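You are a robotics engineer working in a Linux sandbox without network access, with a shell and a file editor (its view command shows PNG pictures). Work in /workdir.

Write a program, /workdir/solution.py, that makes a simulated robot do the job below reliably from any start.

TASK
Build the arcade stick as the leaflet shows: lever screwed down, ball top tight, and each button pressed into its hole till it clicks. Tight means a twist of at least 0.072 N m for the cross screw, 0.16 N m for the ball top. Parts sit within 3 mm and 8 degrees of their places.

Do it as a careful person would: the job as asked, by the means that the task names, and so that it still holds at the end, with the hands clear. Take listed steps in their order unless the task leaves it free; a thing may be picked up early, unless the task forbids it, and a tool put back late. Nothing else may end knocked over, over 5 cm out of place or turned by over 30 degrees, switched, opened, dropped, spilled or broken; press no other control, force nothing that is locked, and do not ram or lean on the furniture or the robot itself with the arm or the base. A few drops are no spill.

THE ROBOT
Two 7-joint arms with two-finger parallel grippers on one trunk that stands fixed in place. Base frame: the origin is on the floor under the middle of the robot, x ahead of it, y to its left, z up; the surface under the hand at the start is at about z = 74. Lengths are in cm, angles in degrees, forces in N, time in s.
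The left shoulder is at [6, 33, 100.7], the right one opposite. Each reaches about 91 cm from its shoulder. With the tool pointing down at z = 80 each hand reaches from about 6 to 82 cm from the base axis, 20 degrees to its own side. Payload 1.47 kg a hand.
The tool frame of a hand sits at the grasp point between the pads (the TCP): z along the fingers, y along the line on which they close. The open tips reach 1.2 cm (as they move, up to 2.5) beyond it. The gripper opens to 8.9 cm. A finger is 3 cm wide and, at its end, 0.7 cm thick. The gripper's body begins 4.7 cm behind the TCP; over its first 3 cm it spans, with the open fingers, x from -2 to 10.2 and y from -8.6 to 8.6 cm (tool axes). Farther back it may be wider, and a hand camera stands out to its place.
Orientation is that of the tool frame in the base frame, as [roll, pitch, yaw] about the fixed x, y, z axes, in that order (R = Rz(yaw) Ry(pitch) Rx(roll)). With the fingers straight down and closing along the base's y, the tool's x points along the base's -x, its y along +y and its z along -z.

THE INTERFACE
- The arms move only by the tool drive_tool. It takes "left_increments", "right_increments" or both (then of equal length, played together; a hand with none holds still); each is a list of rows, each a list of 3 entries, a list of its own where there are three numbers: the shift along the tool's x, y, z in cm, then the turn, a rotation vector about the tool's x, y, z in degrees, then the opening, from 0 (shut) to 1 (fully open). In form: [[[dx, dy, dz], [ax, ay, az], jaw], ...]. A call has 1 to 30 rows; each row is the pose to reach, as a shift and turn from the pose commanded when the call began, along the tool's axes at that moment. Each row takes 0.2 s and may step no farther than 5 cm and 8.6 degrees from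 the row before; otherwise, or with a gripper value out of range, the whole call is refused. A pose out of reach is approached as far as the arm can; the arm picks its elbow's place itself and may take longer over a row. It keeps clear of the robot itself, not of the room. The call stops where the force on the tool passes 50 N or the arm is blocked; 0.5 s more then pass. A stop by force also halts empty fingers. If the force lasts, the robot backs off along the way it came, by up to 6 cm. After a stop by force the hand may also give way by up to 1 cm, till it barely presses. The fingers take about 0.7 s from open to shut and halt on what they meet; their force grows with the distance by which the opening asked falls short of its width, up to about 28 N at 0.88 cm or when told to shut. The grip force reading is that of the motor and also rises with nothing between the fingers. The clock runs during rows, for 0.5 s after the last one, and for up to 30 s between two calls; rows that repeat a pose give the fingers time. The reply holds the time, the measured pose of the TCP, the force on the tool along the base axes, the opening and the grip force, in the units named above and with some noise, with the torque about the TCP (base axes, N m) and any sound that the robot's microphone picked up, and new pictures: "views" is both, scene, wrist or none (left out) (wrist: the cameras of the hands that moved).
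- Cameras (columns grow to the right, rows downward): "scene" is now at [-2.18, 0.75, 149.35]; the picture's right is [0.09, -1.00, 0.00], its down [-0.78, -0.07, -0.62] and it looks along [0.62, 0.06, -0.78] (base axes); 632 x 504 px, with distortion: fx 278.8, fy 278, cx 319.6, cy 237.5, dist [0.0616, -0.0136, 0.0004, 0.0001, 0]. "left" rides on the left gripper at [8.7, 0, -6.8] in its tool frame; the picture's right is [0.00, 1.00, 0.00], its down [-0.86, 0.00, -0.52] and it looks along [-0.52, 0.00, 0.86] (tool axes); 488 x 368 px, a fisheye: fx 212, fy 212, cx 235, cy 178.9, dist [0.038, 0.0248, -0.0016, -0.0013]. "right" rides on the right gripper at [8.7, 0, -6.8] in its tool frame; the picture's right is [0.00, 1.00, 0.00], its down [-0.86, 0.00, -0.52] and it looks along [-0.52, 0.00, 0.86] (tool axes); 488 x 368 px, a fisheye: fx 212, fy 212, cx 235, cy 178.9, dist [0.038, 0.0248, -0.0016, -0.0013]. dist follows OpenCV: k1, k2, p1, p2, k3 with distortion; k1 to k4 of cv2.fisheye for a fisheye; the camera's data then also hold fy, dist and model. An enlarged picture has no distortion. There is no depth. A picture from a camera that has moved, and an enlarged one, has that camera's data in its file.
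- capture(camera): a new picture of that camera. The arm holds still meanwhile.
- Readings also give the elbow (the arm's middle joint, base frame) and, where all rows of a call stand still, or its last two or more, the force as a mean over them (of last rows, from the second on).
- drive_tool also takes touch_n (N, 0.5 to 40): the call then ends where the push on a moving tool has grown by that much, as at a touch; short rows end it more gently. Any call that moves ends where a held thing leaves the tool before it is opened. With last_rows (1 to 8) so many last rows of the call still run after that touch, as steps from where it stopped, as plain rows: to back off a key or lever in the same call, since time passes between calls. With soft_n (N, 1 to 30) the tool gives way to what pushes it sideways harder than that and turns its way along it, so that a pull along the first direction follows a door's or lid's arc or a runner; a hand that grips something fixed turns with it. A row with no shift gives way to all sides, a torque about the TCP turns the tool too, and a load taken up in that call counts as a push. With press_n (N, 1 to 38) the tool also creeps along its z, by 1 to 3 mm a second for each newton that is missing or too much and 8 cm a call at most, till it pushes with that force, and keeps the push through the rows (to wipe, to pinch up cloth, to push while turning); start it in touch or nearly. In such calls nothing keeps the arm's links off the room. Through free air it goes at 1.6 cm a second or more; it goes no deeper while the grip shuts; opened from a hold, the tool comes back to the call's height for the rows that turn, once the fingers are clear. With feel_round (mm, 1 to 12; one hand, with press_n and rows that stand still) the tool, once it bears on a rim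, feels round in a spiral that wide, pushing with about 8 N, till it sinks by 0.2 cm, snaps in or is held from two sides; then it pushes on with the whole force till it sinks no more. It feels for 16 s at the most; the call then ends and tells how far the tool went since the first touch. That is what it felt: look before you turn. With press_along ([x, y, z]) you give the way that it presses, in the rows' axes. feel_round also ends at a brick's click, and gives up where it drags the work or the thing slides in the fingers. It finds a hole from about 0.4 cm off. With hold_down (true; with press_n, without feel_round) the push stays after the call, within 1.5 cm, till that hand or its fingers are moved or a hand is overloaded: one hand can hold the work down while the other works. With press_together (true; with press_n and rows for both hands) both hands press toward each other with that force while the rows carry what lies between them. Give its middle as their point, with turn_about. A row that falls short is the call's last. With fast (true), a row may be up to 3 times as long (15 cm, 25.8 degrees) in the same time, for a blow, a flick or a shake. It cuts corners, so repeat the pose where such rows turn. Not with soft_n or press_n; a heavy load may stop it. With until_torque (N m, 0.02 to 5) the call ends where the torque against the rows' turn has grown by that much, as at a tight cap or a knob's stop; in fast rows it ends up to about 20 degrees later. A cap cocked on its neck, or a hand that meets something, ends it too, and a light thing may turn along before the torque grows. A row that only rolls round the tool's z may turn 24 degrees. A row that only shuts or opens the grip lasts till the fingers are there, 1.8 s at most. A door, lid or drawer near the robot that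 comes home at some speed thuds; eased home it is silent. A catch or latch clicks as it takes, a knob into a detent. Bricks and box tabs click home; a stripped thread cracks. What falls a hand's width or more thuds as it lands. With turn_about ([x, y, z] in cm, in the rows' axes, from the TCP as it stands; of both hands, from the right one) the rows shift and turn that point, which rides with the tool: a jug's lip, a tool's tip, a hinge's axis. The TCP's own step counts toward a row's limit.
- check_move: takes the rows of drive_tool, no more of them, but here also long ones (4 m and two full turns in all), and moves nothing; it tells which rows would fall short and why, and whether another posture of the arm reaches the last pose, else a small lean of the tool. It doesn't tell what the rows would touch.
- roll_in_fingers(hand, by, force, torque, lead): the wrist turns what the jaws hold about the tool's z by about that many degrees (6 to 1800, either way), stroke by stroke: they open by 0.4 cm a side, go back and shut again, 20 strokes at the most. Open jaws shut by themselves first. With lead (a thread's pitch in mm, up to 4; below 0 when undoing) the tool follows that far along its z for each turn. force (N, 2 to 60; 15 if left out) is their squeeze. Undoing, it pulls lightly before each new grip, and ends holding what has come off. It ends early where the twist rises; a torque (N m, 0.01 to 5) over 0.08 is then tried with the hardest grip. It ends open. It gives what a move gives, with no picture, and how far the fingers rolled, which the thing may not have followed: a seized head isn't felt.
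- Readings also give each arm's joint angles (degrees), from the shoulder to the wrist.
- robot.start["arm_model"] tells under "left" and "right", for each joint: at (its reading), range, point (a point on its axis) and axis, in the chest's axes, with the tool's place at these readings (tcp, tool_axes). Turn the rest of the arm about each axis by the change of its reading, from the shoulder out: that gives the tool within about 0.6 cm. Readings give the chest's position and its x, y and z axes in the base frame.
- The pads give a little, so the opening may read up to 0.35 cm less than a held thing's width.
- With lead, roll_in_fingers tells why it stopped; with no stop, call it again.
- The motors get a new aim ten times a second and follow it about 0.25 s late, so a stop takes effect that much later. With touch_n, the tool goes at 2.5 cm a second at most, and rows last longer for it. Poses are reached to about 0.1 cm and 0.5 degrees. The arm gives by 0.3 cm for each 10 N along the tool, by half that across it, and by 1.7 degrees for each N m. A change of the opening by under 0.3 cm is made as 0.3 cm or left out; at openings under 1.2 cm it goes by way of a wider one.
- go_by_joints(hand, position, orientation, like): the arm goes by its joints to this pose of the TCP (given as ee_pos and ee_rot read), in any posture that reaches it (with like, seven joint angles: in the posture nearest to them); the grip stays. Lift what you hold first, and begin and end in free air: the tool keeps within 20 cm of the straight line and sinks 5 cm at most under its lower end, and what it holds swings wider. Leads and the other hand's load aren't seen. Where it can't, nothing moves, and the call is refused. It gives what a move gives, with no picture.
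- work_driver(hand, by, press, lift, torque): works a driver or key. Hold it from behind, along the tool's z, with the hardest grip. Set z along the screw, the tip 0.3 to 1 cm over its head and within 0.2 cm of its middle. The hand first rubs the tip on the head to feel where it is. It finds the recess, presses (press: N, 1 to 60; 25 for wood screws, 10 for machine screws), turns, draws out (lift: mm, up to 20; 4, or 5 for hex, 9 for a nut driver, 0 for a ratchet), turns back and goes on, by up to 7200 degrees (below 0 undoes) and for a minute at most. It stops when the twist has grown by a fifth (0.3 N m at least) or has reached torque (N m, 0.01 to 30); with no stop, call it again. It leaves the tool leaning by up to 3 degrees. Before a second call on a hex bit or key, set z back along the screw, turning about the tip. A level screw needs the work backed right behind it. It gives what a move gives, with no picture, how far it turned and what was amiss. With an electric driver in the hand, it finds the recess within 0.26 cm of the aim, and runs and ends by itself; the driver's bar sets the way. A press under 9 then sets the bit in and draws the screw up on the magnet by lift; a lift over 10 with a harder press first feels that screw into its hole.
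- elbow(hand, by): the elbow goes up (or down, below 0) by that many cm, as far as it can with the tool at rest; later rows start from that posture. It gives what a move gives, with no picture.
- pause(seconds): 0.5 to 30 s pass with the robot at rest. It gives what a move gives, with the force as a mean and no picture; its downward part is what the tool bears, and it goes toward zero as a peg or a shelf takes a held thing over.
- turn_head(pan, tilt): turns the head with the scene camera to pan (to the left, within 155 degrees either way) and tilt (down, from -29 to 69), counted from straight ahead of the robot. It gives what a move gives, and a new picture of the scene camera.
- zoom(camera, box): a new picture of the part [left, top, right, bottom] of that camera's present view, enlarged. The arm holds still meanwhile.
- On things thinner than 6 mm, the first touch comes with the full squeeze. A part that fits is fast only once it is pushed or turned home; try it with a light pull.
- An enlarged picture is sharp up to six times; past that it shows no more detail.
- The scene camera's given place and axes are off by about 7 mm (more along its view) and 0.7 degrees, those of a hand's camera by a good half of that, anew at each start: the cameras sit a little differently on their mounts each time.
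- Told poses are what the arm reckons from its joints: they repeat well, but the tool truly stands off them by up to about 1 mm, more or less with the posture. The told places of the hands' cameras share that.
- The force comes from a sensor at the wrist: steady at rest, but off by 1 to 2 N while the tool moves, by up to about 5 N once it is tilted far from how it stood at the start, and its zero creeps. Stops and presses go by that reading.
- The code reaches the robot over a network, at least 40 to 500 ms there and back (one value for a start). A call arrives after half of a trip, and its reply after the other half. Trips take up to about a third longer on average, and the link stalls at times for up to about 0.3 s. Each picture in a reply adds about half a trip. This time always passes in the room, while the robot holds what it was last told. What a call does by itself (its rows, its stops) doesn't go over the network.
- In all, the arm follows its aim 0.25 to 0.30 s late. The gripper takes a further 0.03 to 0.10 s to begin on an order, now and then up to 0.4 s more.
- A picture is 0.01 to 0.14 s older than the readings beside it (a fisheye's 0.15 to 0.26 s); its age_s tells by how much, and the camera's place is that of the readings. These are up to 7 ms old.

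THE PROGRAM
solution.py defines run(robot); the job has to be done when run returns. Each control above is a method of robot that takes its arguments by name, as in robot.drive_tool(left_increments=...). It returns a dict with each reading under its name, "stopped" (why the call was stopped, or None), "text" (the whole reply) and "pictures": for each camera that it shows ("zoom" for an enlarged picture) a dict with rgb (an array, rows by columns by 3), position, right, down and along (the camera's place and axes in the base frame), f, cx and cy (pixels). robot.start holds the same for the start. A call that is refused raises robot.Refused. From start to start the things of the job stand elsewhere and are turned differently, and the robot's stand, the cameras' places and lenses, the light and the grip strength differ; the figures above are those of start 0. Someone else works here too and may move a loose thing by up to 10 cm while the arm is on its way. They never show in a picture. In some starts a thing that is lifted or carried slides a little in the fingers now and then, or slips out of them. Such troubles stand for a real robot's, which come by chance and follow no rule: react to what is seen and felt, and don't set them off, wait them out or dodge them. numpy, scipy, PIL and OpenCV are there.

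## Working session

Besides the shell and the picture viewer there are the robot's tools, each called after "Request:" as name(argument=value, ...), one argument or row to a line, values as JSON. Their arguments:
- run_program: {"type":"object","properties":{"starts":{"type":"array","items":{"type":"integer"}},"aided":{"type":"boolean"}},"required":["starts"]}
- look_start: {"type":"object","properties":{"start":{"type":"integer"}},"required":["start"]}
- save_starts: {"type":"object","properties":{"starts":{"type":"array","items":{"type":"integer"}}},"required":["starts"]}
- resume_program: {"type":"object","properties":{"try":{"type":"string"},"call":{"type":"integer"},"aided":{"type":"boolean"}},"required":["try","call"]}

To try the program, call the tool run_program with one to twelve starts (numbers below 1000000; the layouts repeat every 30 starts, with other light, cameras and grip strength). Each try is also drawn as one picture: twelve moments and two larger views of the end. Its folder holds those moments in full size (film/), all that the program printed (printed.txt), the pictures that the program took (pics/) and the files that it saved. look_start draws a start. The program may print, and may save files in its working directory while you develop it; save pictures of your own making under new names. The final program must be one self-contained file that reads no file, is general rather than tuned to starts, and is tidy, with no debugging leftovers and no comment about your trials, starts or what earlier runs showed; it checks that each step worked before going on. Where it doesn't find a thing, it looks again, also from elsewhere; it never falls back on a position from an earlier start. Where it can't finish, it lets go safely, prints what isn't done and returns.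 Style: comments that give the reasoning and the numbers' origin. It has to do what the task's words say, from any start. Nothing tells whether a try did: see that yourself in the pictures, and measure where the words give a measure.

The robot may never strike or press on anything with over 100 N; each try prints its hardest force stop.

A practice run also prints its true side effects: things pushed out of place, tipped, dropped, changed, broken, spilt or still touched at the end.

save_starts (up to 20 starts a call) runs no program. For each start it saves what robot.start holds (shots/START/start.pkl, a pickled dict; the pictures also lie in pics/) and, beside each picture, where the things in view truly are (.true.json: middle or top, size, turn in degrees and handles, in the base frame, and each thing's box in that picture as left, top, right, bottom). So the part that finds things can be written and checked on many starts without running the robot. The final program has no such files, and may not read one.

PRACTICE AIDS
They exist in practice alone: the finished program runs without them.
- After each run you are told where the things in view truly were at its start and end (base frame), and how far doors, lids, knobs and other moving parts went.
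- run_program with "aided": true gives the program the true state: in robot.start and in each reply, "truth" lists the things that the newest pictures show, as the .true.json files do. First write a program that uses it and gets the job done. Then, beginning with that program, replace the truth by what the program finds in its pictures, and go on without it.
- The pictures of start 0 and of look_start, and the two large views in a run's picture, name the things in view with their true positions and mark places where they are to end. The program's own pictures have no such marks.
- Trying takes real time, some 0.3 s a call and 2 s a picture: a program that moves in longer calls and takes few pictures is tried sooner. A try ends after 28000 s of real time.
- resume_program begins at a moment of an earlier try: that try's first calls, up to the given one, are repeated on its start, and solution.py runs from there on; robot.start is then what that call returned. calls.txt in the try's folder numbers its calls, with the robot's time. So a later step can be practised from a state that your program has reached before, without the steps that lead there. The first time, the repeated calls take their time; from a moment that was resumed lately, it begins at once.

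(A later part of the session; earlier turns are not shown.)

```bash
cd /workdir/dev; cat p2_view.py p3_parts.py
```

```text
# ---------------------------------------------------------------- pictures

class View:
    """An enlarged picture (these have no distortion), with its camera's true place.

    `error` is how the camera sits on its mount: a turn and a shift along the camera's told axes.
    """

    def __init__(self, picture, error):
        self.rgb = picture['rgb'].astype(np.float32)
        self.told_eye = np.array(picture['position'], float)
        told = np.array([picture['right'], picture['down'], picture['along']], float).T
        self.told_axes = Rotation.from_matrix(told).as_matrix()
        self.f, self.centre = picture['f'], np.array([picture['cx'], picture['cy']])
        self.correct(error)

    def correct(self, error):
        self.axes = self.told_axes @ turn(error[:3])
        self.eye = self.told_eye + self.told_axes @ error[3:]

    def project(self, points):
        local = (points - self.eye) @ self.axes
        return self.centre + self.f * local[..., :2] / np.maximum(local[..., 2:], 1e-3)

    def rays(self, pixels):
        flat = (np.asarray(pixels, float) - self.centre) / self.f
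        return unit(np.concatenate([flat, np.ones_like(flat[..., :1])], -1) @ self.axes.T)

    def on_plane(self, pixels, z):
        rays = self.rays(pixels)
        return self.eye + rays * (z - self.eye[2]) / np.minimum(rays[..., 2:], -1e-3)

    def scale(self, point):
        """Pixels per cm at a point."""
        return self.f / ((point - self.eye) @ self.axes[:, 2])

    def shows(self, pixels, border=2):
        size = np.array(self.rgb.shape[1::-1])
        return ((pixels >= border) & (pixels <= size - 1 - border)).all(-1)

    def colours(self, pixels, image=None):
        """The picture's values at these pixels (an array of any shape), interpolated."""
        image = self.rgb if image is None else image
        grid = pixels.astype(np.float32).reshape(-1, *pixels.shape[-2:])
        values = cv2.remap(image, grid[..., 0], grid[..., 1], cv2.INTER_LINEAR, borderMode=cv2.BORDER_REPLICATE)
        return values.reshape(*pixels.shape[:-1], *image.shape[2:])


class Camera:
    """Takes enlarged pictures of places in the room."""

    def __init__(self, robot, name, hand=None):
        self.robot, self.name, self.hand = robot, name, hand
        self.error = np.zeros(6)
        self.lens = robot.start['pictures'][name]
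        self.place = self.lens['position'], np.array([self.lens[k] for k in ('right', 'down', 'along')]).T
        if hand:
            self.mount = hand.to_tool(self.place[0]), hand.axes.T @ self.place[1]

    def eyes(self, positions, axes):
        """Where a hand's camera is at these poses of the tool."""
        return positions + axes @ self.mount[0]

    def pixels(self, points):
        """Where points lie in the whole, distorted picture."""
        eye, axes = (self.hand.to_base(self.mount[0]), self.hand.axes @ self.mount[1]) if self.hand else self.place
        x, y, z = ((points - eye - axes @ self.error[3:]) @ axes @ turn(self.error[:3])).T
        k, off_axis = self.lens['dist'], np.hypot(x, y) + 1e-9
        if self.lens['model'] == 'fisheye':
            angle = np.arctan2(off_axis, z)
            radius = angle * (1 + sum(k[i] * angle ** (2 * i + 2) for i in range(4)))
        else:
            radius = off_axis / z
            radius = radius * (1 + k[0] * radius ** 2 + k[1] * radius ** 4)
        return np.c_[self.lens['cx'] + self.lens['f'] * radius * x / off_axis,
                     self.lens['cy'] + self.lens['fy'] * radius * y / off_axis]

    def look(self, point, radius):
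        """A picture that takes in `radius` round a point."""
        if self.hand:
            # Hand pictures are up to 0.26 s old, so the arm has to have been still for that long.
            self.hand.read(self.robot.pause(seconds=0.5))
        middle, *rim = self.pixels(np.vstack([point, point + radius * np.eye(3)]))
        size = np.array(self.lens['rgb'].shape[1::-1])
        half = np.clip(np.linalg.norm(rim - middle, axis=1).max(), 28, 130 if self.hand else 200)    # 28: enlarged six times
        middle = np.clip(middle, half, size - half)
        reply = self.robot.zoom(camera=self.name, box=np.r_[middle - half, middle + half].tolist())
        view = View(reply['pictures']['zoom'], self.error)
        view.tool = self.hand and (self.hand.position, self.hand.axes, self.hand.width)
        view.load = self.hand.held.spheres() if self.hand and self.hand.held else NOTHING
        return view


# ---------------------------------------------------------------- fitting outlines to pictures

def circle(centre, radius, axes=np.eye(3), count=36):
    """Points of a circle about the z of `axes`, each with its tangent: an array (count, 2, 3)."""
    angles = (np.arange(count) + 0.5) * 2 * np.pi / count
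    out = np.c_[np.cos(angles), np.sin(angles)] @ axes[:, :2].T
    return np.stack([centre + radius * out, np.cross(axes[:, 2], out)], 1)


def segment(start, end, count):
    """Points of a straight edge with their tangents, keeping off the corners."""
    share = np.linspace(0.1, 0.9, count)[:, None]
    return np.stack([start + share * (end - start), np.tile(unit(end - start), (count, 1))], 1)


def rectangle(centre, length, width, axes, count):
    corners = centre + (np.array([(1, -1), (1, 1), (-1, 1), (-1, -1), (1, -1)]) * [length / 2, width / 2]) @ axes[:, :2].T
    return np.vstack([segment(a, b, count) for a, b in zip(corners[:-1], corners[1:])])


def edge_normals(view, outline):
    """Pixels of an outline, and the normals that point out of it (seen from above, if it is level)."""
    pixels = view.project(outline[:, 0])
    along = unit(view.project(outline[:, 0] + 0.01 * outline[:, 1]) - pixels)
    return pixels, np.c_[-along[:, 1], along[:, 0]]


def find_edges(view, outline, reach, rising=0):
    """For each point of an outline, the picture's best edge within `reach` pixels across it.

    `rising` is 1 where the picture must get lighter along the normal, -1 darker, 0 if either may be.
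    Returns the edges' pixels, the normals, and the edges' strengths (grey levels per pixel).
    """
    pixels, normals = edge_normals(view, outline)
    reach = int(math.ceil(reach))
    across = np.arange(-reach - 4, reach + 5)
    spots = pixels[:, None] + across[:, None] * normals[:, None]
    along = normals[:, None, ::-1] * [1.5, -1.5]
    profile = np.mean([view.colours(spots + k * along) for k in (-1, 0, 1)], 0)
    slope = ndimage.gaussian_filter1d(profile, 1.2, axis=1, order=1, mode='nearest')
    rising = np.broadcast_to(rising, len(outline))[:, None]
    strength = np.where(rising == 0, np.sqrt((slope ** 2).mean(2)), rising * slope.mean(2))
    peak = (strength >= np.roll(strength, 1, 1)) & (strength > np.roll(strength, -1, 1)) & (np.abs(across) <= reach)
    # The root keeps a strong edge nearby from outbidding a fair one in the right place.
    merit = np.where(peak, np.sqrt(np.maximum(strength, 0)) * np.exp(-(across / (reach + 1.0)) ** 2), 0)
    best, rows = np.clip(merit.argmax(1), 1, len(across) - 2), np.arange(len(outline))
    before, at, after = (strength[rows, best + k] for k in (-1, 0, 1))
    offset = across[best] + np.clip((after - before) / (4 * at - 2 * before - 2 * after + 1e-6), -1, 1)
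    found = pixels + offset[:, None] * normals
    return found, normals, np.where((merit.max(1) > 0) & view.shows(found, 4), at, 0)


EDGE_FLOOR = 1.2    # grey levels per pixel; the grain of the pictures stays under this


def fit(views, shape, guess, spread, reaches):
    """Moves a shape's parameters till its outline lies on the edges in the views.

    shape(parameters, view) gives the outline; with details=True also which of its points can be seen
    and how the picture changes across them. `spread` is how far each parameter may lie from the
    guess, `reaches` how far (in cm) edges are sought in each round. Returns the parameters and the
    share of the visible outline that lies within a pixel and a half of an edge.
    """
    guess, spread = np.array(guess, float), np.array(spread, float)
    now = guess.copy()
    for reach in (*reaches, None):
        targets, visible = [], 0
        for view in views:
            outline, seen, rising = shape(now, view, details=True)
            seen = seen & view.shows(view.project(outline[:, 0]), 5)
            pixels = 2 if reach is None else max(2.5, reach * view.scale(outline[:, 0].mean(0)))
            found, normals, strength = find_edges(view, outline, pixels, rising)
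            keep = seen & (strength > EDGE_FLOOR)
            visible += seen.sum()
            targets.append((view, keep, found[keep], normals[keep], np.minimum(1, strength[keep] / 4),
                            np.full(keep.sum(), max(0.7, pixels / 4))))

        def misses(parameters):
            return np.concatenate([((view.project(shape(parameters, view)[keep, 0]) - found) * normals).sum(1)
                                   for view, keep, found, normals, _, _ in targets])

        if reach is None:
            return now, float((np.abs(misses(now)) < 1.5).sum() / max(visible, 1))
        trust, usual = (np.concatenate([target[k] for target in targets]) for k in (4, 5))
        miss = misses(now)
        slopes = np.array([(misses(now + step) - miss) / 1e-3 for step in np.diag(spread * 1e-3)]).T
        change = np.zeros(len(now))
        for _ in range(6):
            # Neighbouring points share their errors, so four of them count as one.
            weight = trust / usual ** 2 / (1 + ((miss + slopes @ change) / usual) ** 2) / 4
            change = -np.linalg.solve((slopes.T * weight) @ slopes + np.eye(len(now)),
                                      (slopes.T * weight) @ miss + (now - guess) / spread)
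        now = now + change * spread


def meets_box(starts, rays, low, high):
    """Which rays, from their starts on, pass through an axis-aligned box."""
    ends = (np.array([low, high], float)[:, None] - starts) / np.where(np.abs(rays) < 1e-9, 1e-9, rays)
    return np.maximum(ends.min(0).max(1), 0) < ends.max(0).min(1)


def meets_cylinder(starts, rays, bottom, top, radius):
    """Which rays, from their starts on, pass through a cylinder about z."""
    ends = (np.array([[bottom], [top]]) - starts[:, 2]) / np.where(np.abs(rays[:, 2]) < 1e-9, 1e-9, rays[:, 2])
    speed = (rays[:, :2] ** 2).sum(1) + 1e-12
    nearest = -(starts[:, :2] * rays[:, :2]).sum(1) / speed
    inside = nearest ** 2 - ((starts[:, :2] ** 2).sum(1) - radius ** 2) / speed
    half = np.sqrt(np.maximum(inside, 0))
    return (inside > 0) & (np.maximum(np.maximum(ends.min(0), nearest - half), 0) < np.minimum(ends.max(0), nearest + half))


def behind_hand(view, points):
    """Which points the camera's own fingers and gripper hide, or what they hold."""
    if not view.tool:
        return np.zeros(len(points), bool)
    position, axes, width = view.tool
    starts, rays = (points - position) @ axes, (view.eye - points) @ axes
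    pad, tip = width / 2, tip_reach(width)
    hidden = meets_box(starts, rays, (-2.3, -5.3, -20), (2.3, 5.3, -4.5))
    for side in ([1, 1, 1], [1, -1, 1]):
        for low, high in (((-1.6, pad - 0.03, tip - 4.6), (1.6, pad + 0.8, tip + 0.1)),           # pad
                          ((-0.9, pad, tip - 5.5), (0.9, pad + 1.35, tip - 0.75)),                # rib
                          ((-1.8, pad - 0.25, tip - 10), (1.8, pad + 4.5, tip - 4.4))):           # knuckles
            hidden |= meets_box(starts * side, rays * side, low, high)
    for *centre, radius in view.load:
        hidden |= np.linalg.norm(np.cross(centre - starts, unit(rays)), axis=1) < 0.85 * radius
    return hidden


class Solid:
    """A part made of cylinders about its z (bottom, top, radius) and boxes (low, high corner).

    Its outline consists of the cylinders' sides, any `lines`, sharp `rims` (height, radius) and `rounds`:
    rims (height, radius) that are rounded off by a third number, which is below 0 for a lower edge.
    """

    def __init__(self, cylinders=(), rims=(), boxes=(), lines=np.zeros((0, 2, 3)), rising=0, rounds=()):
        self.cylinders, self.boxes, self.rising, self.rounds = cylinders, boxes, rising, rounds
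        self.lines = np.vstack([lines] + [circle(z * UP, r, count=int(np.clip(30 * r, 20, 40))) for z, r in rims])

    def outline(self, origin, axes, view, details=False):
        eye = (view.eye - origin) @ axes
        lines, blunt = [self.lines], [np.zeros(len(self.lines), bool)]
        for z, radius, corner in self.rounds:
            # A round edge shows only where the line of sight grazes it.
            rim = circle((z - corner) * UP, radius - abs(corner), count=40)
            out, sight = np.cross(rim[:, 1], UP), eye - rim[:, 0]
            slope = np.arctan(-(out * sight).sum(1) / sight[:, 2])[:, None]
            rim[:, 0] += abs(corner) * (np.cos(slope) * out + np.sin(slope) * UP)
            lines.append(rim)
            blunt.append(slope[:, 0] * np.sign(corner) < -0.1)
        for bottom, top, radius in self.cylinders:
            aside = math.degrees(math.acos(min(1, radius / (math.hypot(eye[0], eye[1]) + 1e-9))))
            for side in (-aside, aside):
                foot = radius * heading(bearing(eye) + side)
                lines.append(segment(foot + bottom * UP, foot + top * UP, int(np.clip(5 * (top - bottom) / radius, 2, 12))))
                blunt.append(np.zeros(len(lines[-1]), bool))
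        local = np.vstack(lines)
        outline = local @ axes.T
        outline[:, 0] += origin
        if not details:
            return outline
        starts, slack = local[:, 0], 0.015      # so that no face hides its own edges
        hidden = np.concatenate(blunt) | behind_hand(view, outline[:, 0])
        for bottom, top, radius in self.cylinders:
            hidden |= meets_cylinder(starts, eye - starts, bottom + slack, top - slack, radius - slack)
        for low, high in self.boxes:
            hidden |= meets_box(starts, eye - starts, np.add(low, slack), np.subtract(high, slack))
        return outline, ~hidden, self.rising


EDGE_WAYS = 12


def edge_maps(rgb, blur):
    """For each of twelve directions, how clearly the picture has an edge across it (0 to 1)."""
    # Logarithms make an edge count as much in the shade as in the light.
    smooth = cv2.GaussianBlur(np.log(rgb + 25), (0, 0), blur)
    dx, dy = (cv2.Sobel(smooth, cv2.CV_32F, *order, ksize=3) * (blur + 1) / 8 for order in ((1, 0), (0, 1)))
    xx, xy, yy = (dx * dx).mean(2), (dx * dy).mean(2), (dy * dy).mean(2)
    slopes = [np.sqrt(np.maximum(c * c * xx + 2 * c * s * xy + s * s * yy, 0))
              for c, s, _ in (heading(180 * k / EDGE_WAYS).tolist() for k in range(EDGE_WAYS))]
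    # The slope along the edge counts against it, so that mere clutter scores low.
    return np.array([np.maximum(slope - 1.5 * along, 0) / (slope + 0.03)
                     for slope, along in zip(slopes, np.roll(slopes, EDGE_WAYS // 2, 0))])


def trials(view, solid, poses, span, grain, directions=LEVEL):
    """Tries a solid in each pose (origin, axes), shifted by up to `span` along two directions.

    Yields (score, origin, axes) for each pose's best shift. `grain` is the shifts' step in cm.
    """
    scale = view.scale(poses[0][0])
    maps = np.pad(edge_maps(view.rgb, max(1.0, 0.8 * grain * scale)), ((0, 0), (1, 1), (1, 1)))
    steps = np.arange(-round(span / grain), round(span / grain) + 1) * grain
    shifts = np.stack(np.meshgrid(steps, steps), -1).reshape(-1, 2)
    for origin, axes in poses:
        outline, seen, _ = solid.outline(origin, axes, view, details=True)
        if seen.sum() < 12:
            yield 0.0, origin, axes
            continue
        pixels, normals = edge_normals(view, outline[seen])
        way = np.round(np.arctan2(normals[:, 1], normals[:, 0]) * EDGE_WAYS / np.pi).astype(int) % EDGE_WAYS
        moves = np.array([(view.project(outline[seen, 0] + 0.1 * d) - pixels) / 0.1 for d in directions])
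        spots = (pixels + np.tensordot(shifts, moves, 1) + 1.5).astype(np.int32)
        scores = maps[way, spots[..., 1].clip(0, maps.shape[1] - 1), spots[..., 0].clip(0, maps.shape[2] - 1)].mean(1)
        yield float(scores.max()), origin + shifts[scores.argmax()] @ directions, axes


def search(*arguments):
    """The best of the trials."""
    return max(trials(*arguments), key=lambda item: item[0])


def settle(views, solid, origin, axes, shifts, turns, reaches, pivot=np.zeros(3)):
    """Fits a solid's pose. It may move by about each of `shifts`, and turn round its point `pivot` by each of `turns`.

    Returns the origin, the axes and the share of the outline that was found.
    """
    shifts, turns = np.reshape(shifts, (-1, 3)), np.reshape(turns, (-1, 3))

    def pose(amounts):
        turned = turn(amounts[len(shifts):] @ turns) @ axes
        return origin + amounts[:len(shifts)] @ shifts + (axes - turned) @ pivot, turned

    count = len(shifts) + len(turns)
    amounts, share = fit(views, lambda amounts, view, details=False: solid.outline(*pose(amounts), view, details),
                         np.zeros(count), np.ones(count), reaches)
    return (*pose(amounts), share)


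# ---------------------------------------------------------------- the parts
# All sizes were measured by fitting these outlines to close pictures from several sides.

# The case's frame lies in the middle of its top, with x from the lever's end to the buttons' end.
CASE_TOP = TABLE + 5.2
CASE_LENGTH, CASE_WIDTH = 29.0, 18.0
SQUARE_HOLE, SQUARE_SIDE = np.array([-8.0, 0, 0]), 3.48
SCREW_HOLES = [SQUARE_HOLE + [0, 3.4, 0], SQUARE_HOLE - [0, 3.4, 0]]
# The buttons in the leaflet's order (steps 6 to 8), each with its hole's place and radius.
BUTTON_HOLES = {name: (np.array([x, y, 0.0]), radius) for name, x, y, radius in (
    ('white', 3.2, 6.4, 1.2), ('grey', 7.7, 6.4, 1.2),
    ('red', 2.0, 0.4, 1.5), ('yellow', 6.0, 1.6, 1.5), ('green', 10.2, 1.6, 1.5),
    ('blue', 1.4, -4.0, 1.5), ('orange', 5.6, -2.8, 1.5), ('pink', 9.8, -2.8, 1.5))}


def case_solid(filled=()):
    """The case's top: the cream disc, and the dark holes that aren't `filled` yet."""
    disc = circle(np.array([-7.7, -0.05, 0]), 5.6, count=48)
    holes = [circle(place, radius, count=20) for name, (place, radius) in BUTTON_HOLES.items() if name not in filled]
    if 'lever' not in filled:
        holes += [rectangle(SQUARE_HOLE, SQUARE_SIDE, SQUARE_SIDE, np.eye(3), 8)]
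        holes += [circle(place, 0.25, count=10) for place in SCREW_HOLES]
    lines = np.vstack([disc] + holes)
    return Solid(lines=lines, rising=np.where(np.arange(len(lines)) < len(disc), -1, 1))


# The lever's frame lies under its foot, with y along the plate.
PLATE_TOP, PLATE_WIDTH, PLATE_LENGTH = 3.25, 4.4, 8.8
LEVER_HEIGHT = 7.4
PLATE_OUTLINE = np.vstack([rectangle(PLATE_TOP * UP, PLATE_WIDTH, PLATE_LENGTH, np.eye(3), 14)]
                          + [circle(np.array([0, y, PLATE_TOP]), 0.3, count=12) for y in (-3.4, 3.4)])
LEVER = Solid([(PLATE_TOP, 3.45, 0.9), (3.45, 6.35, 0.45), (6.35, LEVER_HEIGHT, 0.3)], [(3.45, 0.9), (6.35, 0.45)],
              [((-2.2, -4.4, 3.0), (2.2, 4.4, PLATE_TOP))], PLATE_OUTLINE)
PLATE_HOLE = Solid(lines=circle(np.zeros(3), 0.3, count=24), rising=1)

# A screw's frame lies under its head, with z from the tip to the head. Lying, it rests on the head's
# rim and on its tip, 80 degrees from upright.
SCREW_LENGTH, HEAD_RADIUS = 1.4, 0.448
SCREW = Solid([(-1.27, 0, 0.236), (0, 0.28, HEAD_RADIUS), (0.28, 0.423, 0.368)],
              [(-1.295, 0.233), (0, HEAD_RADIUS), (0.28, HEAD_RADIUS), (0.423, 0.368), (0.423, 0.287)])


def tipped(yaw, tilt):
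    """Axes of a part whose z leans by `tilt` toward the heading `yaw`."""
    return turn(yaw * UP) @ turn([0, tilt, 0])


def lying_screw(middle, towards_head):
    return at_height(middle, TABLE + 0.45) + 0.48 * heading(towards_head), tipped(towards_head, 80)


# What the camera sees of the fully open fingers, in the tool frame: ends, outer and inner edges.
FINGER_OUTLINE = np.vstack([
    segment(*(np.array(edge) * [1, side, 1])[::-side], 5) for side in (1, -1) for edge in (
        ((1.5, 4.75, 1.0), (1.5, 5.2, 1.0)), ((1.5, 5.24, 0.9), (1.5, 5.24, -0.3)), ((-1.5, 4.48, -1.0), (-1.5, 4.48, 0.7)))])


def calibrate(hand, origin, axes, views):
    """Finds how a hand's camera sits on its mount, from `views` and pictures of the case with the hand turned.

    The case stays put and the fingers ride along, so whatever makes them seem out of place is the
    mount's error. Returns the case's pose as this arm reckons it.
    """
    camera, shoulder, solid, close = hand.camera, hand.arm.shoulder, case_solid(), []
    outward, distance = bearing(origin - shoulder), level_gap(origin, shoulder)
    for facing, height, lean in ((-140, 16, 0), (-70, 16, 0), (0, 16, 0), (0, 11, 25), (70, 16, 0), (140, 16, 0)):
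        # Beyond 60 cm the hand stays nearer and tips outward, so that it can turn and still see the case.
        back = max(distance - 60, 0)
        position = origin + height * UP - back * heading(outward) - 0.2 * lean * heading(outward)
        tool = turn(-1.8 * back * heading(outward + 90)) @ tool_axes(outward + facing, lean)
        if hand.travel(position, tool):
            close.append(camera.look(origin, 14))
    if len(close) < 3:
        raise Failed(f'the {hand.name} hand cannot look at the case from enough sides')
    found = [search(view, solid, [(origin, turn(a * UP) @ axes) for a in range(-6, 7, 2)], 3, 0.15) for view in close]
    origin = np.median([place for _, place, _ in found], 0)
    yaw = bearing(np.mean([turned[:, 0] for _, _, turned in found], 0))
    views = close + views

    def shape(values, view, details=False):
        view.correct(values[:6])
        place = at_height(values[6:8], CASE_TOP) + values[9:].reshape(-1, 3)[views.index(view)]
        outline, seen, rising = solid.outline(place, turn(values[8] * UP), view, True)
        fingers = FINGER_OUTLINE @ view.tool[1].T + [view.tool[0], np.zeros(3)]
        outline, always = np.vstack([outline, fingers]), np.ones(len(fingers), bool)
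        return (outline, np.r_[seen, always], np.r_[rising, always]) if details else outline

    # The mount is off by about 0.4 degrees and 0.4 cm, and each posture by 0.4 mm, by the robot's description.
    values, share = fit(views, shape, np.r_[np.zeros(6), origin[:2], yaw, np.zeros(3 * len(views))],
                        [0.5] * 3 + [0.4] * 3 + [1, 1, 2] + [0.04] * 3 * len(views), (1.0, 0.7, 0.4, 0.3, 0.2, 0.1))
    if share < 0.5:
        raise Failed(f'the {hand.name} camera could not be matched to the case')
    camera.error = values[:6]
    for view in views:
        view.correct(camera.error)
    return at_height(values[6:8], CASE_TOP), turn(values[8] * UP)


# The driver's frame lies at its tip, which stands 0.6 above the table in the block. Its bar lies along y.
DRIVER_TIP, DRIVER_LENGTH, DRIVER_SIDE = TABLE + 0.6, 22.05, 4.2
DRIVER_TOP = np.vstack([rectangle(21.65 * UP, 4.12, 4.12, np.eye(3), 10)]
                       + [segment(turn(a * UP) @ [0.12, y, 22.05], turn(a * UP) @ [0.6, y, 22.05], 4)    # its white cross
                          for a in (0, 90, 180, 270) for y in (-0.12, 0.12)])
DRIVER_SIDES = np.vstack([segment(*np.array(edge) * [x, y, 1], 10) for x in (-1, 1) for y in (-1, 1)
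                          for edge in (((2.06, 1.6, 12), (2.06, 1.6, 17)), ((0.7, 1.95, 11.4), (1.5, 1.95, 11.4)))])
DRIVER = Solid(boxes=[((-2.05, -1.55, 11.4), (2.05, 1.55, 21.6))], lines=np.vstack([DRIVER_TOP, DRIVER_SIDES]))


# The washer's frame lies in the middle of its upper face; on its peg that is 3 above the table.
WASHER_RADIUS, WASHER_TOP = 1.9, TABLE + 3.0
WASHER = Solid(rounds=[(0, WASHER_RADIUS, 0.01), (-0.2, WASHER_RADIUS, -0.01)], rising=1)


BALL_RADIUS = 1.75


class Ball:
    """The ball top's outline: that of a sphere about its frame's origin."""

    @staticmethod
    def outline(origin, axes, view, details=False):
        distance = np.linalg.norm(view.eye - origin)
        toward = (view.eye - origin) / distance
        across = unit(np.cross(view.axes[:, 1], toward))
        outline = circle(origin + toward * BALL_RADIUS ** 2 / distance,
                         BALL_RADIUS * math.sqrt(1 - (BALL_RADIUS / distance) ** 2),
                         np.array([across, np.cross(toward, across), toward]).T, 48)
        return (outline, ~behind_hand(view, outline[:, 0]), 0) if details else outline


# A button's frame lies under its foot. Both sizes have the same profile, counted from their hole's radius.
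FLANGE_BOTTOM, FLANGE_BEYOND, BUTTON_HEIGHT = 2.415, 0.176, 3.155


def button_solid(hole):
    body, flange, cap = hole - 0.015, hole + FLANGE_BEYOND, hole - 0.25
    return Solid([(0.41, FLANGE_BOTTOM, body), (FLANGE_BOTTOM, 2.66, flange), (2.66, 2.99, cap)],
                 [(FLANGE_BOTTOM, flange), (2.79, hole - 0.2)],
                 rounds=[(0, body, -0.41), (2.785, flange, 0.13), (BUTTON_HEIGHT, cap, 0.17)])
```

```bash
cd /workdir/dev; cat p4_find.py
```

```text
# ---------------------------------------------------------------- finding things on the table

class Kind:
    """How one kind of thing looks from above, and what room it takes.

    Standing on the table, its frame lies at height `z`. `flat` is its clearest outline, which lies
    in one level plane; `probe` are points in that plane that have its `colour`. It looks the same
    again when turned by `period` degrees (0 for a round thing). Upright it fills `prisms` (x, y, top,
    length, width, radius); carried or tipped over it lies within `spheres` (x, y, z, radius).
    """

    def __init__(self, solid, z, flat, probe, colour, period, prisms, spheres=NOTHING):
        self.solid, self.z, self.flat, self.probe = solid, z, flat, probe[:, 0]
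        self.colour, self.period, self.prisms, self.spheres = np.array(colour), period, prisms, np.array(spheres)
        self.size, self.middle = np.linalg.norm(flat[:, 0, :2], axis=1).max(), flat[0, 0, 2] * UP

    def blocks(self, origin, axes):
        if axes[2, 2] < 0.9:
            centres = origin + self.spheres[:, :3] @ axes.T
            return [Block(centre, centre[2] + radius, radius=radius) for centre, radius in zip(centres, self.spheres[:, 3])]
        return [Block(origin + axes @ [x, y, 0], origin[2] + top, length, width, bearing(axes[:, 0]), radius)
                for x, y, top, length, width, radius in self.prisms]


def ring(z, radius, count=24):
    return circle(z * UP, radius, count=count)


def button_kind(name, colour):
    hole = BUTTON_HOLES[name][1]
    flat = np.vstack([ring(3.0, hole + 0.145), ring(3.0, hole - 0.25)])
    return Kind(button_solid(hole), TABLE, flat, ring(3.0, 0.6, 8), colour, 0,
                [(0, 0, BUTTON_HEIGHT, 0, 0, hole + FLANGE_BEYOND)], [(0, 0, z, hole + 0.2) for z in (1.0, 2.2)])


def wooden_kind(length, width, top, colour, extras):
    flat = rectangle(top * UP, length, width, np.eye(3), 16)
    probe = rectangle(top * UP, length - 1.5, width - 1.2, np.eye(3), 4)
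    return Kind(Solid(lines=flat), TABLE, flat, probe, colour, 180, [(0, 0, top, length, width, 0)] + extras)


# Colours are logarithms of ratios to the table's: brightness, red over green, blue over green.
BUTTON_COLOURS = dict(white=(0.45, 0.02, -0.02), grey=(-0.1, 0, 0), red=(-0.45, 1.05, 0.02),
                      yellow=(0, 0.16, -1.1), green=(-0.3, -0.6, -0.5), blue=(-0.25, -0.4, 0.5),
                      orange=(-0.15, 0.55, -0.72), pink=(0.24, 0.42, 0.17))
BLOCK_HEIGHT, RACK_HEIGHT, RACK_PEGS = 7.0, 1.6, (-6, -1.4)
SCREWS = ('first screw', 'second screw')
KINDS = {
    'case': Kind(case_solid(), CASE_TOP, case_solid().lines[::2], circle(SQUARE_HOLE, 4.5, count=8), (0.38, 0.04, -0.2),
                 360, [(0, 0, 0, CASE_LENGTH, CASE_WIDTH, 0)]),
    'driver': Kind(DRIVER, DRIVER_TIP, DRIVER_TOP, ring(21.8, 1.3, 8), (-0.42, -0.63, -0.43), 90,
                   [(0, 0, DRIVER_LENGTH, DRIVER_SIDE, DRIVER_SIDE, 0), (0, 0, 11, 1.2, 6.8, 0)],
                   [(0, 0, z, 0.6) for z in (0.5, 2, 3.5, 5, 6.5)] + [(0, 0, 8.5, 1.6), (0, 0, 11.5, 3.5), (0, 0, 15, 3)]),
    'block': wooden_kind(10.5, 7, BLOCK_HEIGHT, (-0.16, 0.18, -0.35), []),
    'rack': wooden_kind(16, 5, RACK_HEIGHT, (-0.05, 0.15, -0.22), [(x, 0, 3.3, 0, 0, 0.5) for x in RACK_PEGS]),
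    'washer': Kind(WASHER, WASHER_TOP, ring(0, WASHER_RADIUS), ring(0, 1.2, 8), (-0.75, 0, 0), 0,
                   [(0, 0, 0, 0, 0, WASHER_RADIUS)], [(*point, 0.6) for point in ring(-0.1, 1.35, 8)[:, 0]]),
    'lever': Kind(LEVER, TABLE, np.vstack([PLATE_OUTLINE, ring(PLATE_TOP, 0.9, 16)]), ring(PLATE_TOP, 0.7, 8),
                  (-0.65, 0, 0), 180, [(0, 0, PLATE_TOP, PLATE_WIDTH, PLATE_LENGTH, 0), (0, 0, LEVER_HEIGHT, 0, 0, 0.5)],
                  [(0, 0, 1.7, 2.5), (0, 0, 6.4, 1.1)] + [(x, y, 3.1, 1.4) for x in (-1.2, 1.2) for y in (-3.4, 3.4)]),
    **{name: button_kind(name, colour) for name, colour in BUTTON_COLOURS.items()},
    'ball': Kind(Ball, TABLE + 1.66, ring(0, BALL_RADIUS + 0.05), ring(0, 1.1, 8), (-0.62, 1.2, 0.04), 0,
                 [(0, 0, BALL_RADIUS, 0, 0, BALL_RADIUS)], [(0, 0, 0, BALL_RADIUS)]),
    **{name: Kind(SCREW, TABLE + 0.45, ring(-0.48, 1.0), ring(0, 0.1), (0, 0, 0), 360,
                  [(0, 0, 0.45, 0, 0, HEAD_RADIUS)], [(0, 0, 0.1, 0.55), (0, 0, -0.9, 0.55)]) for name in SCREWS}}


def tints(view):
    """Each pixel's colour against the table's, which fills most of any wide view."""
    logs = np.log(view.rgb + 10)
    red, green, blue = np.moveaxis(logs - np.median(logs[::8, ::8], (0, 1)), 2, 0)
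    return np.dstack([(red + green + blue) / 3, red - green, blue - green]).astype(np.float32)


def likeness(tint, colour):
    """How well tints match a colour, from 0 to 1. Gloss takes up to two fifths off a colour's strength."""
    spread = np.r_[0.18, 0.1, 0.1] + 0.25 * np.abs([min(colour[0], 0), colour[1], colour[2]])
    return np.exp(-0.5 * (((tint - colour) / spread) ** 2).sum(-1)).astype(np.float32)


def uncovered(view, blocks, margin):
    """A picture that is 1 where none of these blocks, grown by `margin`, is in the way, else 0."""
    free = np.ones(view.rgb.shape[:2], np.float32)
    for block in blocks:
        out = circle(np.zeros(3), 1.0, count=16)[:, 0, :2]
        rim = block.centre[:2] + (np.sign(out) * block.half + out * (block.radius + margin)) @ block.axes.T
        corners = np.vstack([np.c_[rim, np.full(len(rim), z)] for z in (TABLE, block.top + margin)])
        if ((corners - view.eye) @ view.axes[:, 2]).min() > 1:
            cv2.fillConvexPoly(free, cv2.convexHull(view.project(corners).astype(np.int32)), 0)
    return free


# The part of the table that the arms can work on.
WORK_LOW, WORK_HIGH = np.array([24.0, -68.0]), np.array([98.0, 68.0])


def level_grid(view, z, grain, low, high):
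    """Points of a level plane, between `low` and `high`, as far as the view may show them."""
    rows, columns = view.rgb.shape[:2]
    corners = view.on_plane([(0, 0), (columns, 0), (0, rows), (columns, rows)], z)[:, :2]
    low, high = np.maximum(low, corners.min(0)), np.minimum(high, corners.max(0))
    x, y = np.meshgrid(*(np.arange(a, b, grain) for a, b in zip(low, high)), indexing='ij')
    return np.dstack([x, y, np.full_like(x, z)])


def sweep(view, kind, others, low, high):
    """Slides and turns a kind's flat outline over a view. Returns the three best poses, as (origin, axes)."""
    grain = 0.15 if kind.size < 3 else 0.3
    points = level_grid(view, kind.z + kind.flat[0, 0, 2], grain, low - kind.size, high + kind.size)
    if min(points.shape[:2]) < 8:
        return []
    pixels = view.project(points)
    free = view.colours(pixels, uncovered(view, others, 0)) * view.shows(pixels)
    border = math.ceil(kind.size / grain) + 1
    edges = np.pad(edge_maps(view.colours(pixels), 1.0) * free, ((0, 0), (border, border), (border, border)))
    alike = np.pad(likeness(view.colours(pixels, tints(view)), kind.colour) * free, border)
    rows, columns = free.shape

    def mean_at(images, offsets):
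        starts = np.round(offsets[:, :2] / grain).astype(int) + border
        return sum(image[r:r + rows, c:c + columns] for image, (r, c) in zip(images, starts)) / len(starts)

    yaws = np.arange(0, max(kind.period, 1), 2 * math.degrees(grain / kind.size))
    best, best_yaw = np.zeros(free.shape), np.zeros(free.shape)
    for yaw in yaws:
        axes = turn(yaw * UP)
        flat = kind.flat @ axes.T
        ways = np.round(np.arctan2(-flat[:, 1, 1], flat[:, 1, 0]) * EDGE_WAYS / np.pi).astype(int) % EDGE_WAYS
        score = mean_at([edges[way] for way in ways], flat[:, 0]) * np.sqrt(mean_at([alike] * len(kind.probe), kind.probe @ axes.T))
        best_yaw[score > best] = yaw
        best = np.maximum(best, score)
    best *= ((points[..., :2] >= low) & (points[..., :2] <= high)).all(-1)
    poses = []
    while len(poses) < 3 and best.max() > 0.08:
        peak = np.unravel_index(best.argmax(), best.shape)
        poses.append((at_height(points[peak], kind.z), turn(best_yaw[peak] * UP)))
        best[np.linalg.norm(points - points[peak], axis=2) < 2.5] = 0
    return poses


def sightings(views, kind, others, low=WORK_LOW, high=WORK_HIGH):
    """Where the views may show a thing of this kind: (score, origin, axes), best first."""
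    found = []
    for view in views:
        tint = tints(view)
        for origin, axes in sweep(view, kind, others, low, high):
            turns = (-4, -2, -1, 0, 1, 2, 4) if kind.period else (0,)
            score, origin, axes = search(view, kind.solid, [(origin, turn(a * UP) @ axes) for a in turns], 0.6, 0.1)
            origin, axes, share = settle([view], kind.solid, origin, axes, 0.2 * LEVEL, [UP] if kind.period else [], (0.15,))
            colours = view.colours(view.project(origin + kind.probe @ axes.T)[None], tint)
            found.append((score * share * math.sqrt(likeness(colours, kind.colour).mean()), origin, axes))
    return sorted(found, key=lambda item: -item[0])


# The leaflet is an A3 sheet that leans back by 27 degrees. Its frame lies in the middle of its lower edge.
LEAFLET_AXES = turn([63, 0, 0])
LEAFLET = Solid(lines=rectangle(14.85 * LEAFLET_AXES[:, 1], 42, 29.7, LEAFLET_AXES, 24), rising=-1)


def leaflet_blocks(origin, axes):
    """Steps that enclose the sheet and the stand behind it, with 1 cm to spare for the error of its pose."""
    steps = np.linspace(0, 29.7, 9)[:, None] * LEAFLET_AXES[:, 1]
    return [Block(origin + axes[:, 1] * (front[1] + 20) / 2, TABLE + top[2], 42, 20 - front[1], bearing(axes[:, 0]), 1.0)
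            for front, top in zip(steps[:-1], steps[1:])]


def find_leaflet(overview, views):
    """The leaflet's pose: roughly from the head camera, which sees all of it, then from the hands' views."""
    poses = [(np.array([x, y, TABLE]), turn(yaw * UP))
             for x in range(72, 100, 8) for y in range(-40, 41, 8) for yaw in range(-120, -59, 3)]
    _, origin, axes = search(overview, LEAFLET, poses, 4, 0.4)
    origin, axes, _ = settle([overview], LEAFLET, origin, axes, LEVEL, [2 * UP], (0.8, 0.4))
    poses = [(origin, turn(a * UP) @ axes) for a in (-1, 0, 1)]
    _, place, turned = max((search(view, LEAFLET, poses, 3, 0.15) for view in views), key=lambda item: item[0])
    # The hands see its lower edge only, which tells how far off it stands but not how far to the side.
    return settle(views, LEAFLET, origin + (place - origin) @ axes[:, 1] * axes[:, 1], turned,
                  2 * LEVEL, [2 * UP], (2.5, 1.0, 0.5))[:2]


def specks(views, blocks, low=WORK_LOW, high=WORK_HIGH):
    """Places where something as small as a screw lies on the bare table: (strength, place), best first."""
    found, grain = [], 0.1
    for view in views:
        points = level_grid(view, TABLE + 0.35, grain, low - 3, high + 3)
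        if min(points.shape[:2]) < 30:
            continue
        pixels = view.project(points)
        tint = view.colours(pixels, tints(view))
        free = view.colours(pixels, uncovered(view, blocks, 0.45)) * view.shows(pixels, 6)
        # A median over 3 cm keeps shadows and edges, and wipes out a screw.
        light = np.clip(128 + 100 * tint[..., 0], 0, 255).astype(np.uint8)
        plain = (cv2.medianBlur(light, 31).astype(np.float32) - 128) / 100
        odd = np.abs(tint[..., 0] - plain)
        strength = cv2.GaussianBlur(odd * free, (0, 0), 0.35 / grain)
        peaks = (strength == ndimage.maximum_filter(strength, 15)) & (strength > 0.03)
        round_about = np.round(circle(np.zeros(3), 1.6 / grain, count=16)[:, 0, :2]).astype(int)
        for peak in np.argwhere(peaks):
            rows, columns = np.clip(peak + round_about, 0, np.array(free.shape) - 1).T
            bare = (odd[rows, columns] < 0.1) & (np.abs(tint[rows, columns]) < [0.5, 0.08, 0.08]).all(1)
            place = points[tuple(peak)]
            if (low <= place[:2]).all() and (place[:2] <= high).all() and not behind_hand(view, place + ring(0, 1.0, 8)[:, 0]).any():
                line = strength[rows, columns].reshape(2, -1).min(0).max()     # an edge goes on to both sides
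                found.append(((strength[tuple(peak)] - line) * bare.mean() ** 2, place))
    return sorted(found, key=lambda item: -item[0])


def screw_matches(view, poses):
    """For each pose of a screw, how well its silhouette matches a close view, and its origin where that is best.

    A screw mirrors the table, so its edges are faint; but it is full of fine detail, and the table has none.
    """
    place = poses[0][0]
    scale, light = view.scale(place), np.log(view.rgb.mean(2) + 25)
    fine, coarse = (cv2.GaussianBlur(light, (0, 0), size * scale) for size in (0.02, 0.06))
    detail = cv2.GaussianBlur(np.abs(fine - coarse), (0, 0), 0.05 * scale)
    shrink = 25 / scale         # 25 pixels to the cm are enough
    busy = cv2.resize(detail / (detail + 0.012), None, fx=shrink, fy=shrink, interpolation=cv2.INTER_AREA)
    rims = [np.vstack([ring(z, radius + 0.08, 16)[:, 0] for z in (bottom - 0.08, top + 0.08)])
            for bottom, top, radius in SCREW.cylinders]
    for origin, axes in poses:
        middle = origin + axes @ KINDS[SCREWS[0]].middle
        pattern = np.zeros((71, 71), np.float32)
        for rim in rims:
            pixels = 35 + shrink * (view.project(origin + rim @ axes.T) - view.project(middle))
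            cv2.fillConvexPoly(pattern, cv2.convexHull(np.round(pixels).astype(np.int32)), 1)
        scores = cv2.matchTemplate(cv2.copyMakeBorder(busy, *[15] * 4, cv2.BORDER_REPLICATE),
                                   cv2.GaussianBlur(pattern, (0, 0), 1), cv2.TM_CCOEFF_NORMED)
        _, score, _, corner = cv2.minMaxLoc(scores)
        yield score, origin + view.on_plane((np.add(corner, 35 - 15) + 0.5) / shrink - 0.5, middle[2]) - middle, axes
```

```bash
cd /workdir/dev; cat p5_bench.py
```

```text
# ---------------------------------------------------------------- what lies where

# Where each part's frame ends up, in the case's frame.
SEATS = {'lever': SQUARE_HOLE - 3.0 * UP, 'washer': SQUARE_HOLE + 0.9 * UP, 'ball': SQUARE_HOLE + 5.1 * UP,
         **{name: hole + 0.25 * UP for name, hole in zip(SCREWS, SCREW_HOLES)},
         **{name: hole - FLANGE_BOTTOM * UP for name, (hole, _) in BUTTON_HOLES.items()}}

# Where the hands' cameras go to look the table over (y is mirrored for the right one). The second
# set sees into what the tall things hide from the first.
SCANS = (((42, 42), (68, 42), (68, 14), (42, 14)), ((36, 28), (54, 54), (77, 32), (71, 3), (55, 26)))
SCAN_HEIGHT = 114

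LEAST_SCORE = 0.14      # of a sighting in a wide view; the grey button on the grey table gets about 0.2
LEAST_SHARE = 0.35      # of an outline in a close view; an outline in the wrong place gets under 0.3


class Held:
    """A part in a hand: its pose in the tool frame, and the Grip that it was taken by."""

    def __init__(self, name, grip, origin, axes):
        self.name, self.grip, self.origin, self.axes = name, grip, origin, axes
        self.as_taken = origin, axes

    def spheres(self):
        spheres = KINDS[self.name].spheres
        return np.c_[self.origin + spheres[:, :3] @ self.axes.T, spheres[:, 3]]

    def pose(self, hand):
        return hand.to_base(self.origin), hand.axes @ self.axes

    def tool_poses(self, origins, axes):
        """The poses of the tool that bring the part to these poses."""
        tools = axes @ self.axes.T
        return origins - tools @ self.origin, tools


class Bench:
    """What is known of the things on the table, and the looking that keeps it up to date."""

    def __init__(self, robot):
        self.robot, self.room, self.poses = robot, Room(), {}
        self.placed = []        # the parts that sit in the case, and so move with it
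        self.missed = []        # (name, place) of sightings that a close look did not bear out
        self.surveys = 0
        self.hands = self.left, self.right = [Hand(robot, name, self.room) for name in ('left', 'right')]
        for hand, partner in (self.hands, self.hands[::-1]):
            hand.camera, hand.partner = Camera(robot, hand.name, hand), partner
        self.head = Camera(robot, 'scene')

    def put(self, name, origin, axes):
        self.poses[name], self.room[name] = (origin, axes), KINDS[name].blocks(origin, axes)
        for part in self.placed if name == 'case' else ():
            self.put(part, *self.seat(part))

    def forget(self, name):
        self.poses.pop(name, None)
        self.room.pop(name, None)

    def pose(self, name):
        if name not in self.poses:
            raise Failed(f'the {name} is nowhere to be seen')
        return self.poses[name]

    def middle(self, name):
        origin, axes = self.pose(name)
        return origin + axes @ KINDS[name].middle

    def seat(self, name):
        origin, axes = self.pose('case')
        return origin + axes @ SEATS[name], axes

    def nearer_hand(self, point):
        return self.left if point[1] > 0 else self.right

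    # ---- close looks

    def in_sight(self, eyes, name):
        """Which of these camera places have a free line of sight to a thing."""
        point = self.middle(name) + 0.5 * UP
        line = point + np.linspace(0.05, 1, 24)[:, None, None] * (eyes - point)
        return self.room.distance(line, skip=[name]).min(0) > 0.3

    def peer(self, hand, name, away_from=None):
        """Takes a hand's camera to a close, free view of a thing, if asked a different one than before."""
        point = self.middle(name)
        outward = bearing(point - hand.arm.shoulder)
        options = [(height, tool_axes(outward + facing, lean)) for height in (7, 11, 16, 22)
                   for lean in (25, 10, 40, 55) for facing in (0, -40, 40, -80, 80, -120, 120)]
        tools = np.array([tool for _, tool in options])
        positions = point + np.outer([height for height, _ in options], UP) - 2 * tools[:, :, 2]
        eyes, hand.opening = hand.camera.eyes(positions, tools), hand.opening if hand.held else FULL_OPEN
        good = (hand.rate(positions, tools, hand.opening) > 2) & self.in_sight(eyes, name)
        if away_from is not None:
            good &= np.linalg.norm((eyes - away_from)[:, :2], axis=1) > 6
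        return any(hand.travel(positions[k], tools[k]) for k in np.flatnonzero(good)[:4])

    def sight(self, hand, name, span=1.0, focus=None):
        """Measures a thing, or its part round `focus`, from where the hand is. It may lie up to `span` off."""
        kind, (origin, axes) = KINDS[name], self.pose(name)
        solid = case_solid(self.placed) if name == 'case' else kind.solid
        view = hand.camera.look(self.middle(name) if focus is None else focus, min(kind.size, 8) + span + 0.6)
        turns = np.arange(-4 - 2 * span, 5 + 2 * span) * 2 if kind.period else (0,)
        grain = float(np.clip(kind.size / 25, 0.04, 0.12))
        _, origin, axes = search(view, solid, [(origin, turn(a * UP) @ axes) for a in turns], span, grain)
        origin, axes, share = settle([view], solid, origin, axes, np.diag([0.15, 0.15, 0.05]),
                                     [2 * UP] if kind.period else [], (2.5 * grain, 1.2 * grain, 0.6 * grain))
        if share < LEAST_SHARE:
            self.missed.append((name, self.middle(name)))
            raise Failed(f'the {name} is not where it was')
        self.put(name, origin, axes)

    def sight_held(self, hand):
        """Measures how a part sits in the fingers; it may have slid down, or turned between the pads."""
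        held, kind = hand.held, KINDS[hand.held.name]
        origin, axes = held.pose(hand)
        middle, radius = (17.5 * UP, 8) if held.name == 'driver' else (kind.spheres[:, :3].mean(0), kind.size + 0.7)
        view = hand.camera.look(origin + axes @ middle, radius)
        view.load = NOTHING
        along, across, down = hand.axes.T
        tilts = {'ball': [0], 'driver': range(-6, 7)}.get(held.name, range(-21, 22, 3))
        poses = [(origin + (axes - turned) @ held.grip.point, turned) for turned in turn(np.outer(tilts, across)) @ axes]
        grain = float(np.clip(kind.size / 40, 0.025, 0.08))
        _, origin, axes = search(view, kind.solid, poses, 12 * grain, grain, np.array([across / 6, UP]))
        origin, axes, share = settle([view], kind.solid, origin, axes, [0.12 * along, 0.05 * across, 0.08 * down],
                                     [3 * across, 0.7 * along] if len(tilts) > 1 else [], (2.5 * grain, 1.5 * grain, grain),
                                     held.grip.point)
        if share < LEAST_SHARE:
            raise Failed(f'the {held.name} does not sit in the fingers as it should')
        held.origin, held.axes = hand.to_tool(origin), hand.axes.T @ axes

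    def height_over_seat(self, hand, name, most):
        """How far above its seat a part is seen, if it is there within `most`; else None."""
        kind, (seat, axes) = KINDS[name], self.seat(name)
        view = hand.camera.look(seat + kind.middle + most / 2 * UP, kind.size + most / 2 + 0.6)
        grain = float(np.clip(kind.size / 40, 0.025, 0.08))
        _, origin, _ = search(view, kind.solid, [(seat + most / 2 * UP, axes)], most / 2 + 0.15, grain,
                              np.array([hand.axes[:, 1] / 5, UP]))
        origin, _, share = settle([view], kind.solid, origin, axes, np.diag([0.05, 0.05, 0.15]), [], (2 * grain, grain))
        return origin[2] - seat[2] if share > LEAST_SHARE and level_gap(origin, seat) < 0.3 else None

    # ---- looking the whole table over

    def scan(self, places):
        """Wide views from above, by hand."""
        views = {hand: [] for hand in self.hands}
        for hand in self.hands:
            hand.opening = hand.opening if hand.held else FULL_OPEN
            for x, y in places:
                eye = np.array([x, y * hand.arm.side, SCAN_HEIGHT])
                tool = tool_axes(bearing(eye - hand.arm.shoulder), 15)
                if hand.travel(eye - tool @ hand.camera.mount[0], tool):
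                    views[hand].append(hand.camera.look(at_height(eye, TABLE), 20))
        return views

    def find(self, name, views, skip=()):
        """Takes the best sighting of a thing. Each time that a close look missed it there halves a place's score."""
        found = [(score / 2 ** sum(name == other and level_gap(origin, place) < 1.5 for other, place in self.missed), origin, axes)
                 for score, origin, axes in sightings(views, KINDS[name], self.room.blocks(skip)) if score > LEAST_SCORE]
        if found:
            self.put(name, *max(found, key=lambda item: item[0])[1:])

    def survey(self):
        """Finds anew all that is neither in the case nor in a hand."""
        if not self.surveys:
            # Till the tall things are found, all is taken to be as high as the driver, and the leaflet behind.
            self.room['unknown'] = [Block((50, 0), 97, 60, 160), Block((100, 0), 101, 40, 160)]
        for hand in self.hands:
            hand.rest()
        overviews = [self.head.look(np.array(point), radius)
                     for point, radius in (((60.0, 30, 85), 38), ((60.0, -30, 85), 38), ((88.0, 3, 86), 45))]
        by_hand = self.scan(SCANS[self.surveys % 2])
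        views = sum(by_hand.values(), [])
        in_hand = [hand.held.name for hand in self.hands if hand.held]
        for name in KINDS:
            if name not in self.placed:
                self.forget(name)
        self.room.pop('unknown', None)
        self.find('case', views, skip=self.placed)
        if 'leaflet' not in self.room:
            self.room['leaflet'] = leaflet_blocks(*find_leaflet(overviews[2], views))
        if 'driver' not in in_hand:
            self.find('driver', overviews[:2], skip=list(self.room))
            # The head camera may be 3 cm off.
            self.room['driver'] = [Block(self.middle('driver'), DRIVER_TIP + DRIVER_LENGTH, radius=6)]
        for hand in self.hands:
            if not hand.camera.error.any():
                self.put('case', *calibrate(hand, *self.pose('case'), by_hand[hand]))
        self.surveys += 1
        if 'driver' not in in_hand:
            self.find_driver(views)
        for more in (True, False):
            self.find_parts(views, in_hand)
            if more and any(name not in self.poses and name not in in_hand for name in KINDS):
                views = views + sum(self.scan(SCANS[self.surveys % 2]).values(), [])
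            else:
                break

    def find_driver(self, views):
        """Measures the driver from close by. Its square top leaves two ways for the block under it to lie."""
        hand = self.nearer_hand(self.middle('driver'))
        if not self.peer(hand, 'driver'):
            raise Failed('the driver cannot be looked at')
        self.sight(hand, 'driver', span=4)
        origin, axes = self.pose('driver')

        def score(turned):
            pose = at_height(origin, TABLE), turned
            return sum(search(view, KINDS['block'].solid, [pose], 0.5, 0.1)[0] for view in views
                       if view.shows(view.project(origin)))

        axes = max((axes, turn(90 * UP) @ axes), key=score)
        self.put('driver', origin, axes)
        self.put('block', at_height(origin, TABLE), axes)

    def find_parts(self, views, in_hand):
        # Large things come first, since each thing that is found is ruled out for the rest.
        for name in KINDS:
            if name not in (*self.poses, *in_hand, *SCREWS):
                self.find(name, views, skip=['rack'] if name == 'washer' else [])
        if 'rack' in self.poses and 'washer' in self.poses and 'washer' not in self.placed:
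            origin, axes = self.poses['rack']
            if (self.middle('washer') - origin) @ axes[:, 0] > 0:
                self.put('rack', origin, turn(180 * UP) @ axes)
        self.tell_red_from_ball(views)
        self.find_screws(views, in_hand)

    def tell_red_from_ball(self, views):
        """The two are alike in colour and size, so both outlines are tried in both places."""
        pair = ('red', 'ball')
        if any(name in self.placed or name not in self.poses for name in pair):
            return

        def roundness(place):
            scores = [[search(view, KINDS[name].solid, [(at_height(place, KINDS[name].z), np.eye(3))], 1.0, 0.1)[0]
                       for name in pair] for view in views if view.shows(view.project(place), 30)]
            return np.mean([ball - red for red, ball in scores] or [0])

        places = [self.middle(name) for name in pair]
        if roundness(places[0]) > roundness(places[1]):
            for name, place in zip(pair, places[::-1]):
                self.put(name, at_height(place, KINDS[name].z), np.eye(3))

    def find_screws(self, views, in_hand):
        """A screw is a mere speck in a wide view, so the likeliest specks are looked at from close by."""
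        tried = []
        for strength, place in specks(views, self.room.blocks()):
            missing = [name for name in SCREWS if name not in (*self.poses, *in_hand)]
            if not missing or strength < 0.06 or len(tried) == 6:
                return
            known = tried + [self.middle(name) for name in SCREWS if name in self.poses]
            if all(level_gap(place, other) > 1.3 for other in known):
                tried.append(place)
                self.inspect_screw(missing[0], place)

    def inspect_screw(self, name, place):
        """Finds which way a screw lies, from two sides. Forgets it if there is none."""
        hand, views = self.nearer_hand(place), []
        self.put(name, *lying_screw(place, 0))
        while len(views) < 2 and self.peer(hand, name, views[0].eye if views else None):
            views.append(hand.camera.look(at_height(place, TABLE + 0.4), 2.0))
        self.forget(name)
        poses = [lying_screw(place, yaw) for yaw in range(0, 360, 6)] + [(at_height(place, TABLE + 0.42), tipped(0, 180))]
        best = max(zip(*(screw_matches(view, poses) for view in views)),
                   key=lambda items: sum(item[0] for item in items), default=[])
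        # A screw matches by 0.9, the edges of other things by 0.7 at most.
        if any(score > 0.76 for score, _, _ in best):
            _, origin, axes = max(best, key=lambda item: item[0])
            self.put(name, *settle(views, SCREW, origin, axes, np.diag([0.08, 0.08, 0.04]), [3 * UP], (0.1, 0.06, 0.03))[:2])
```

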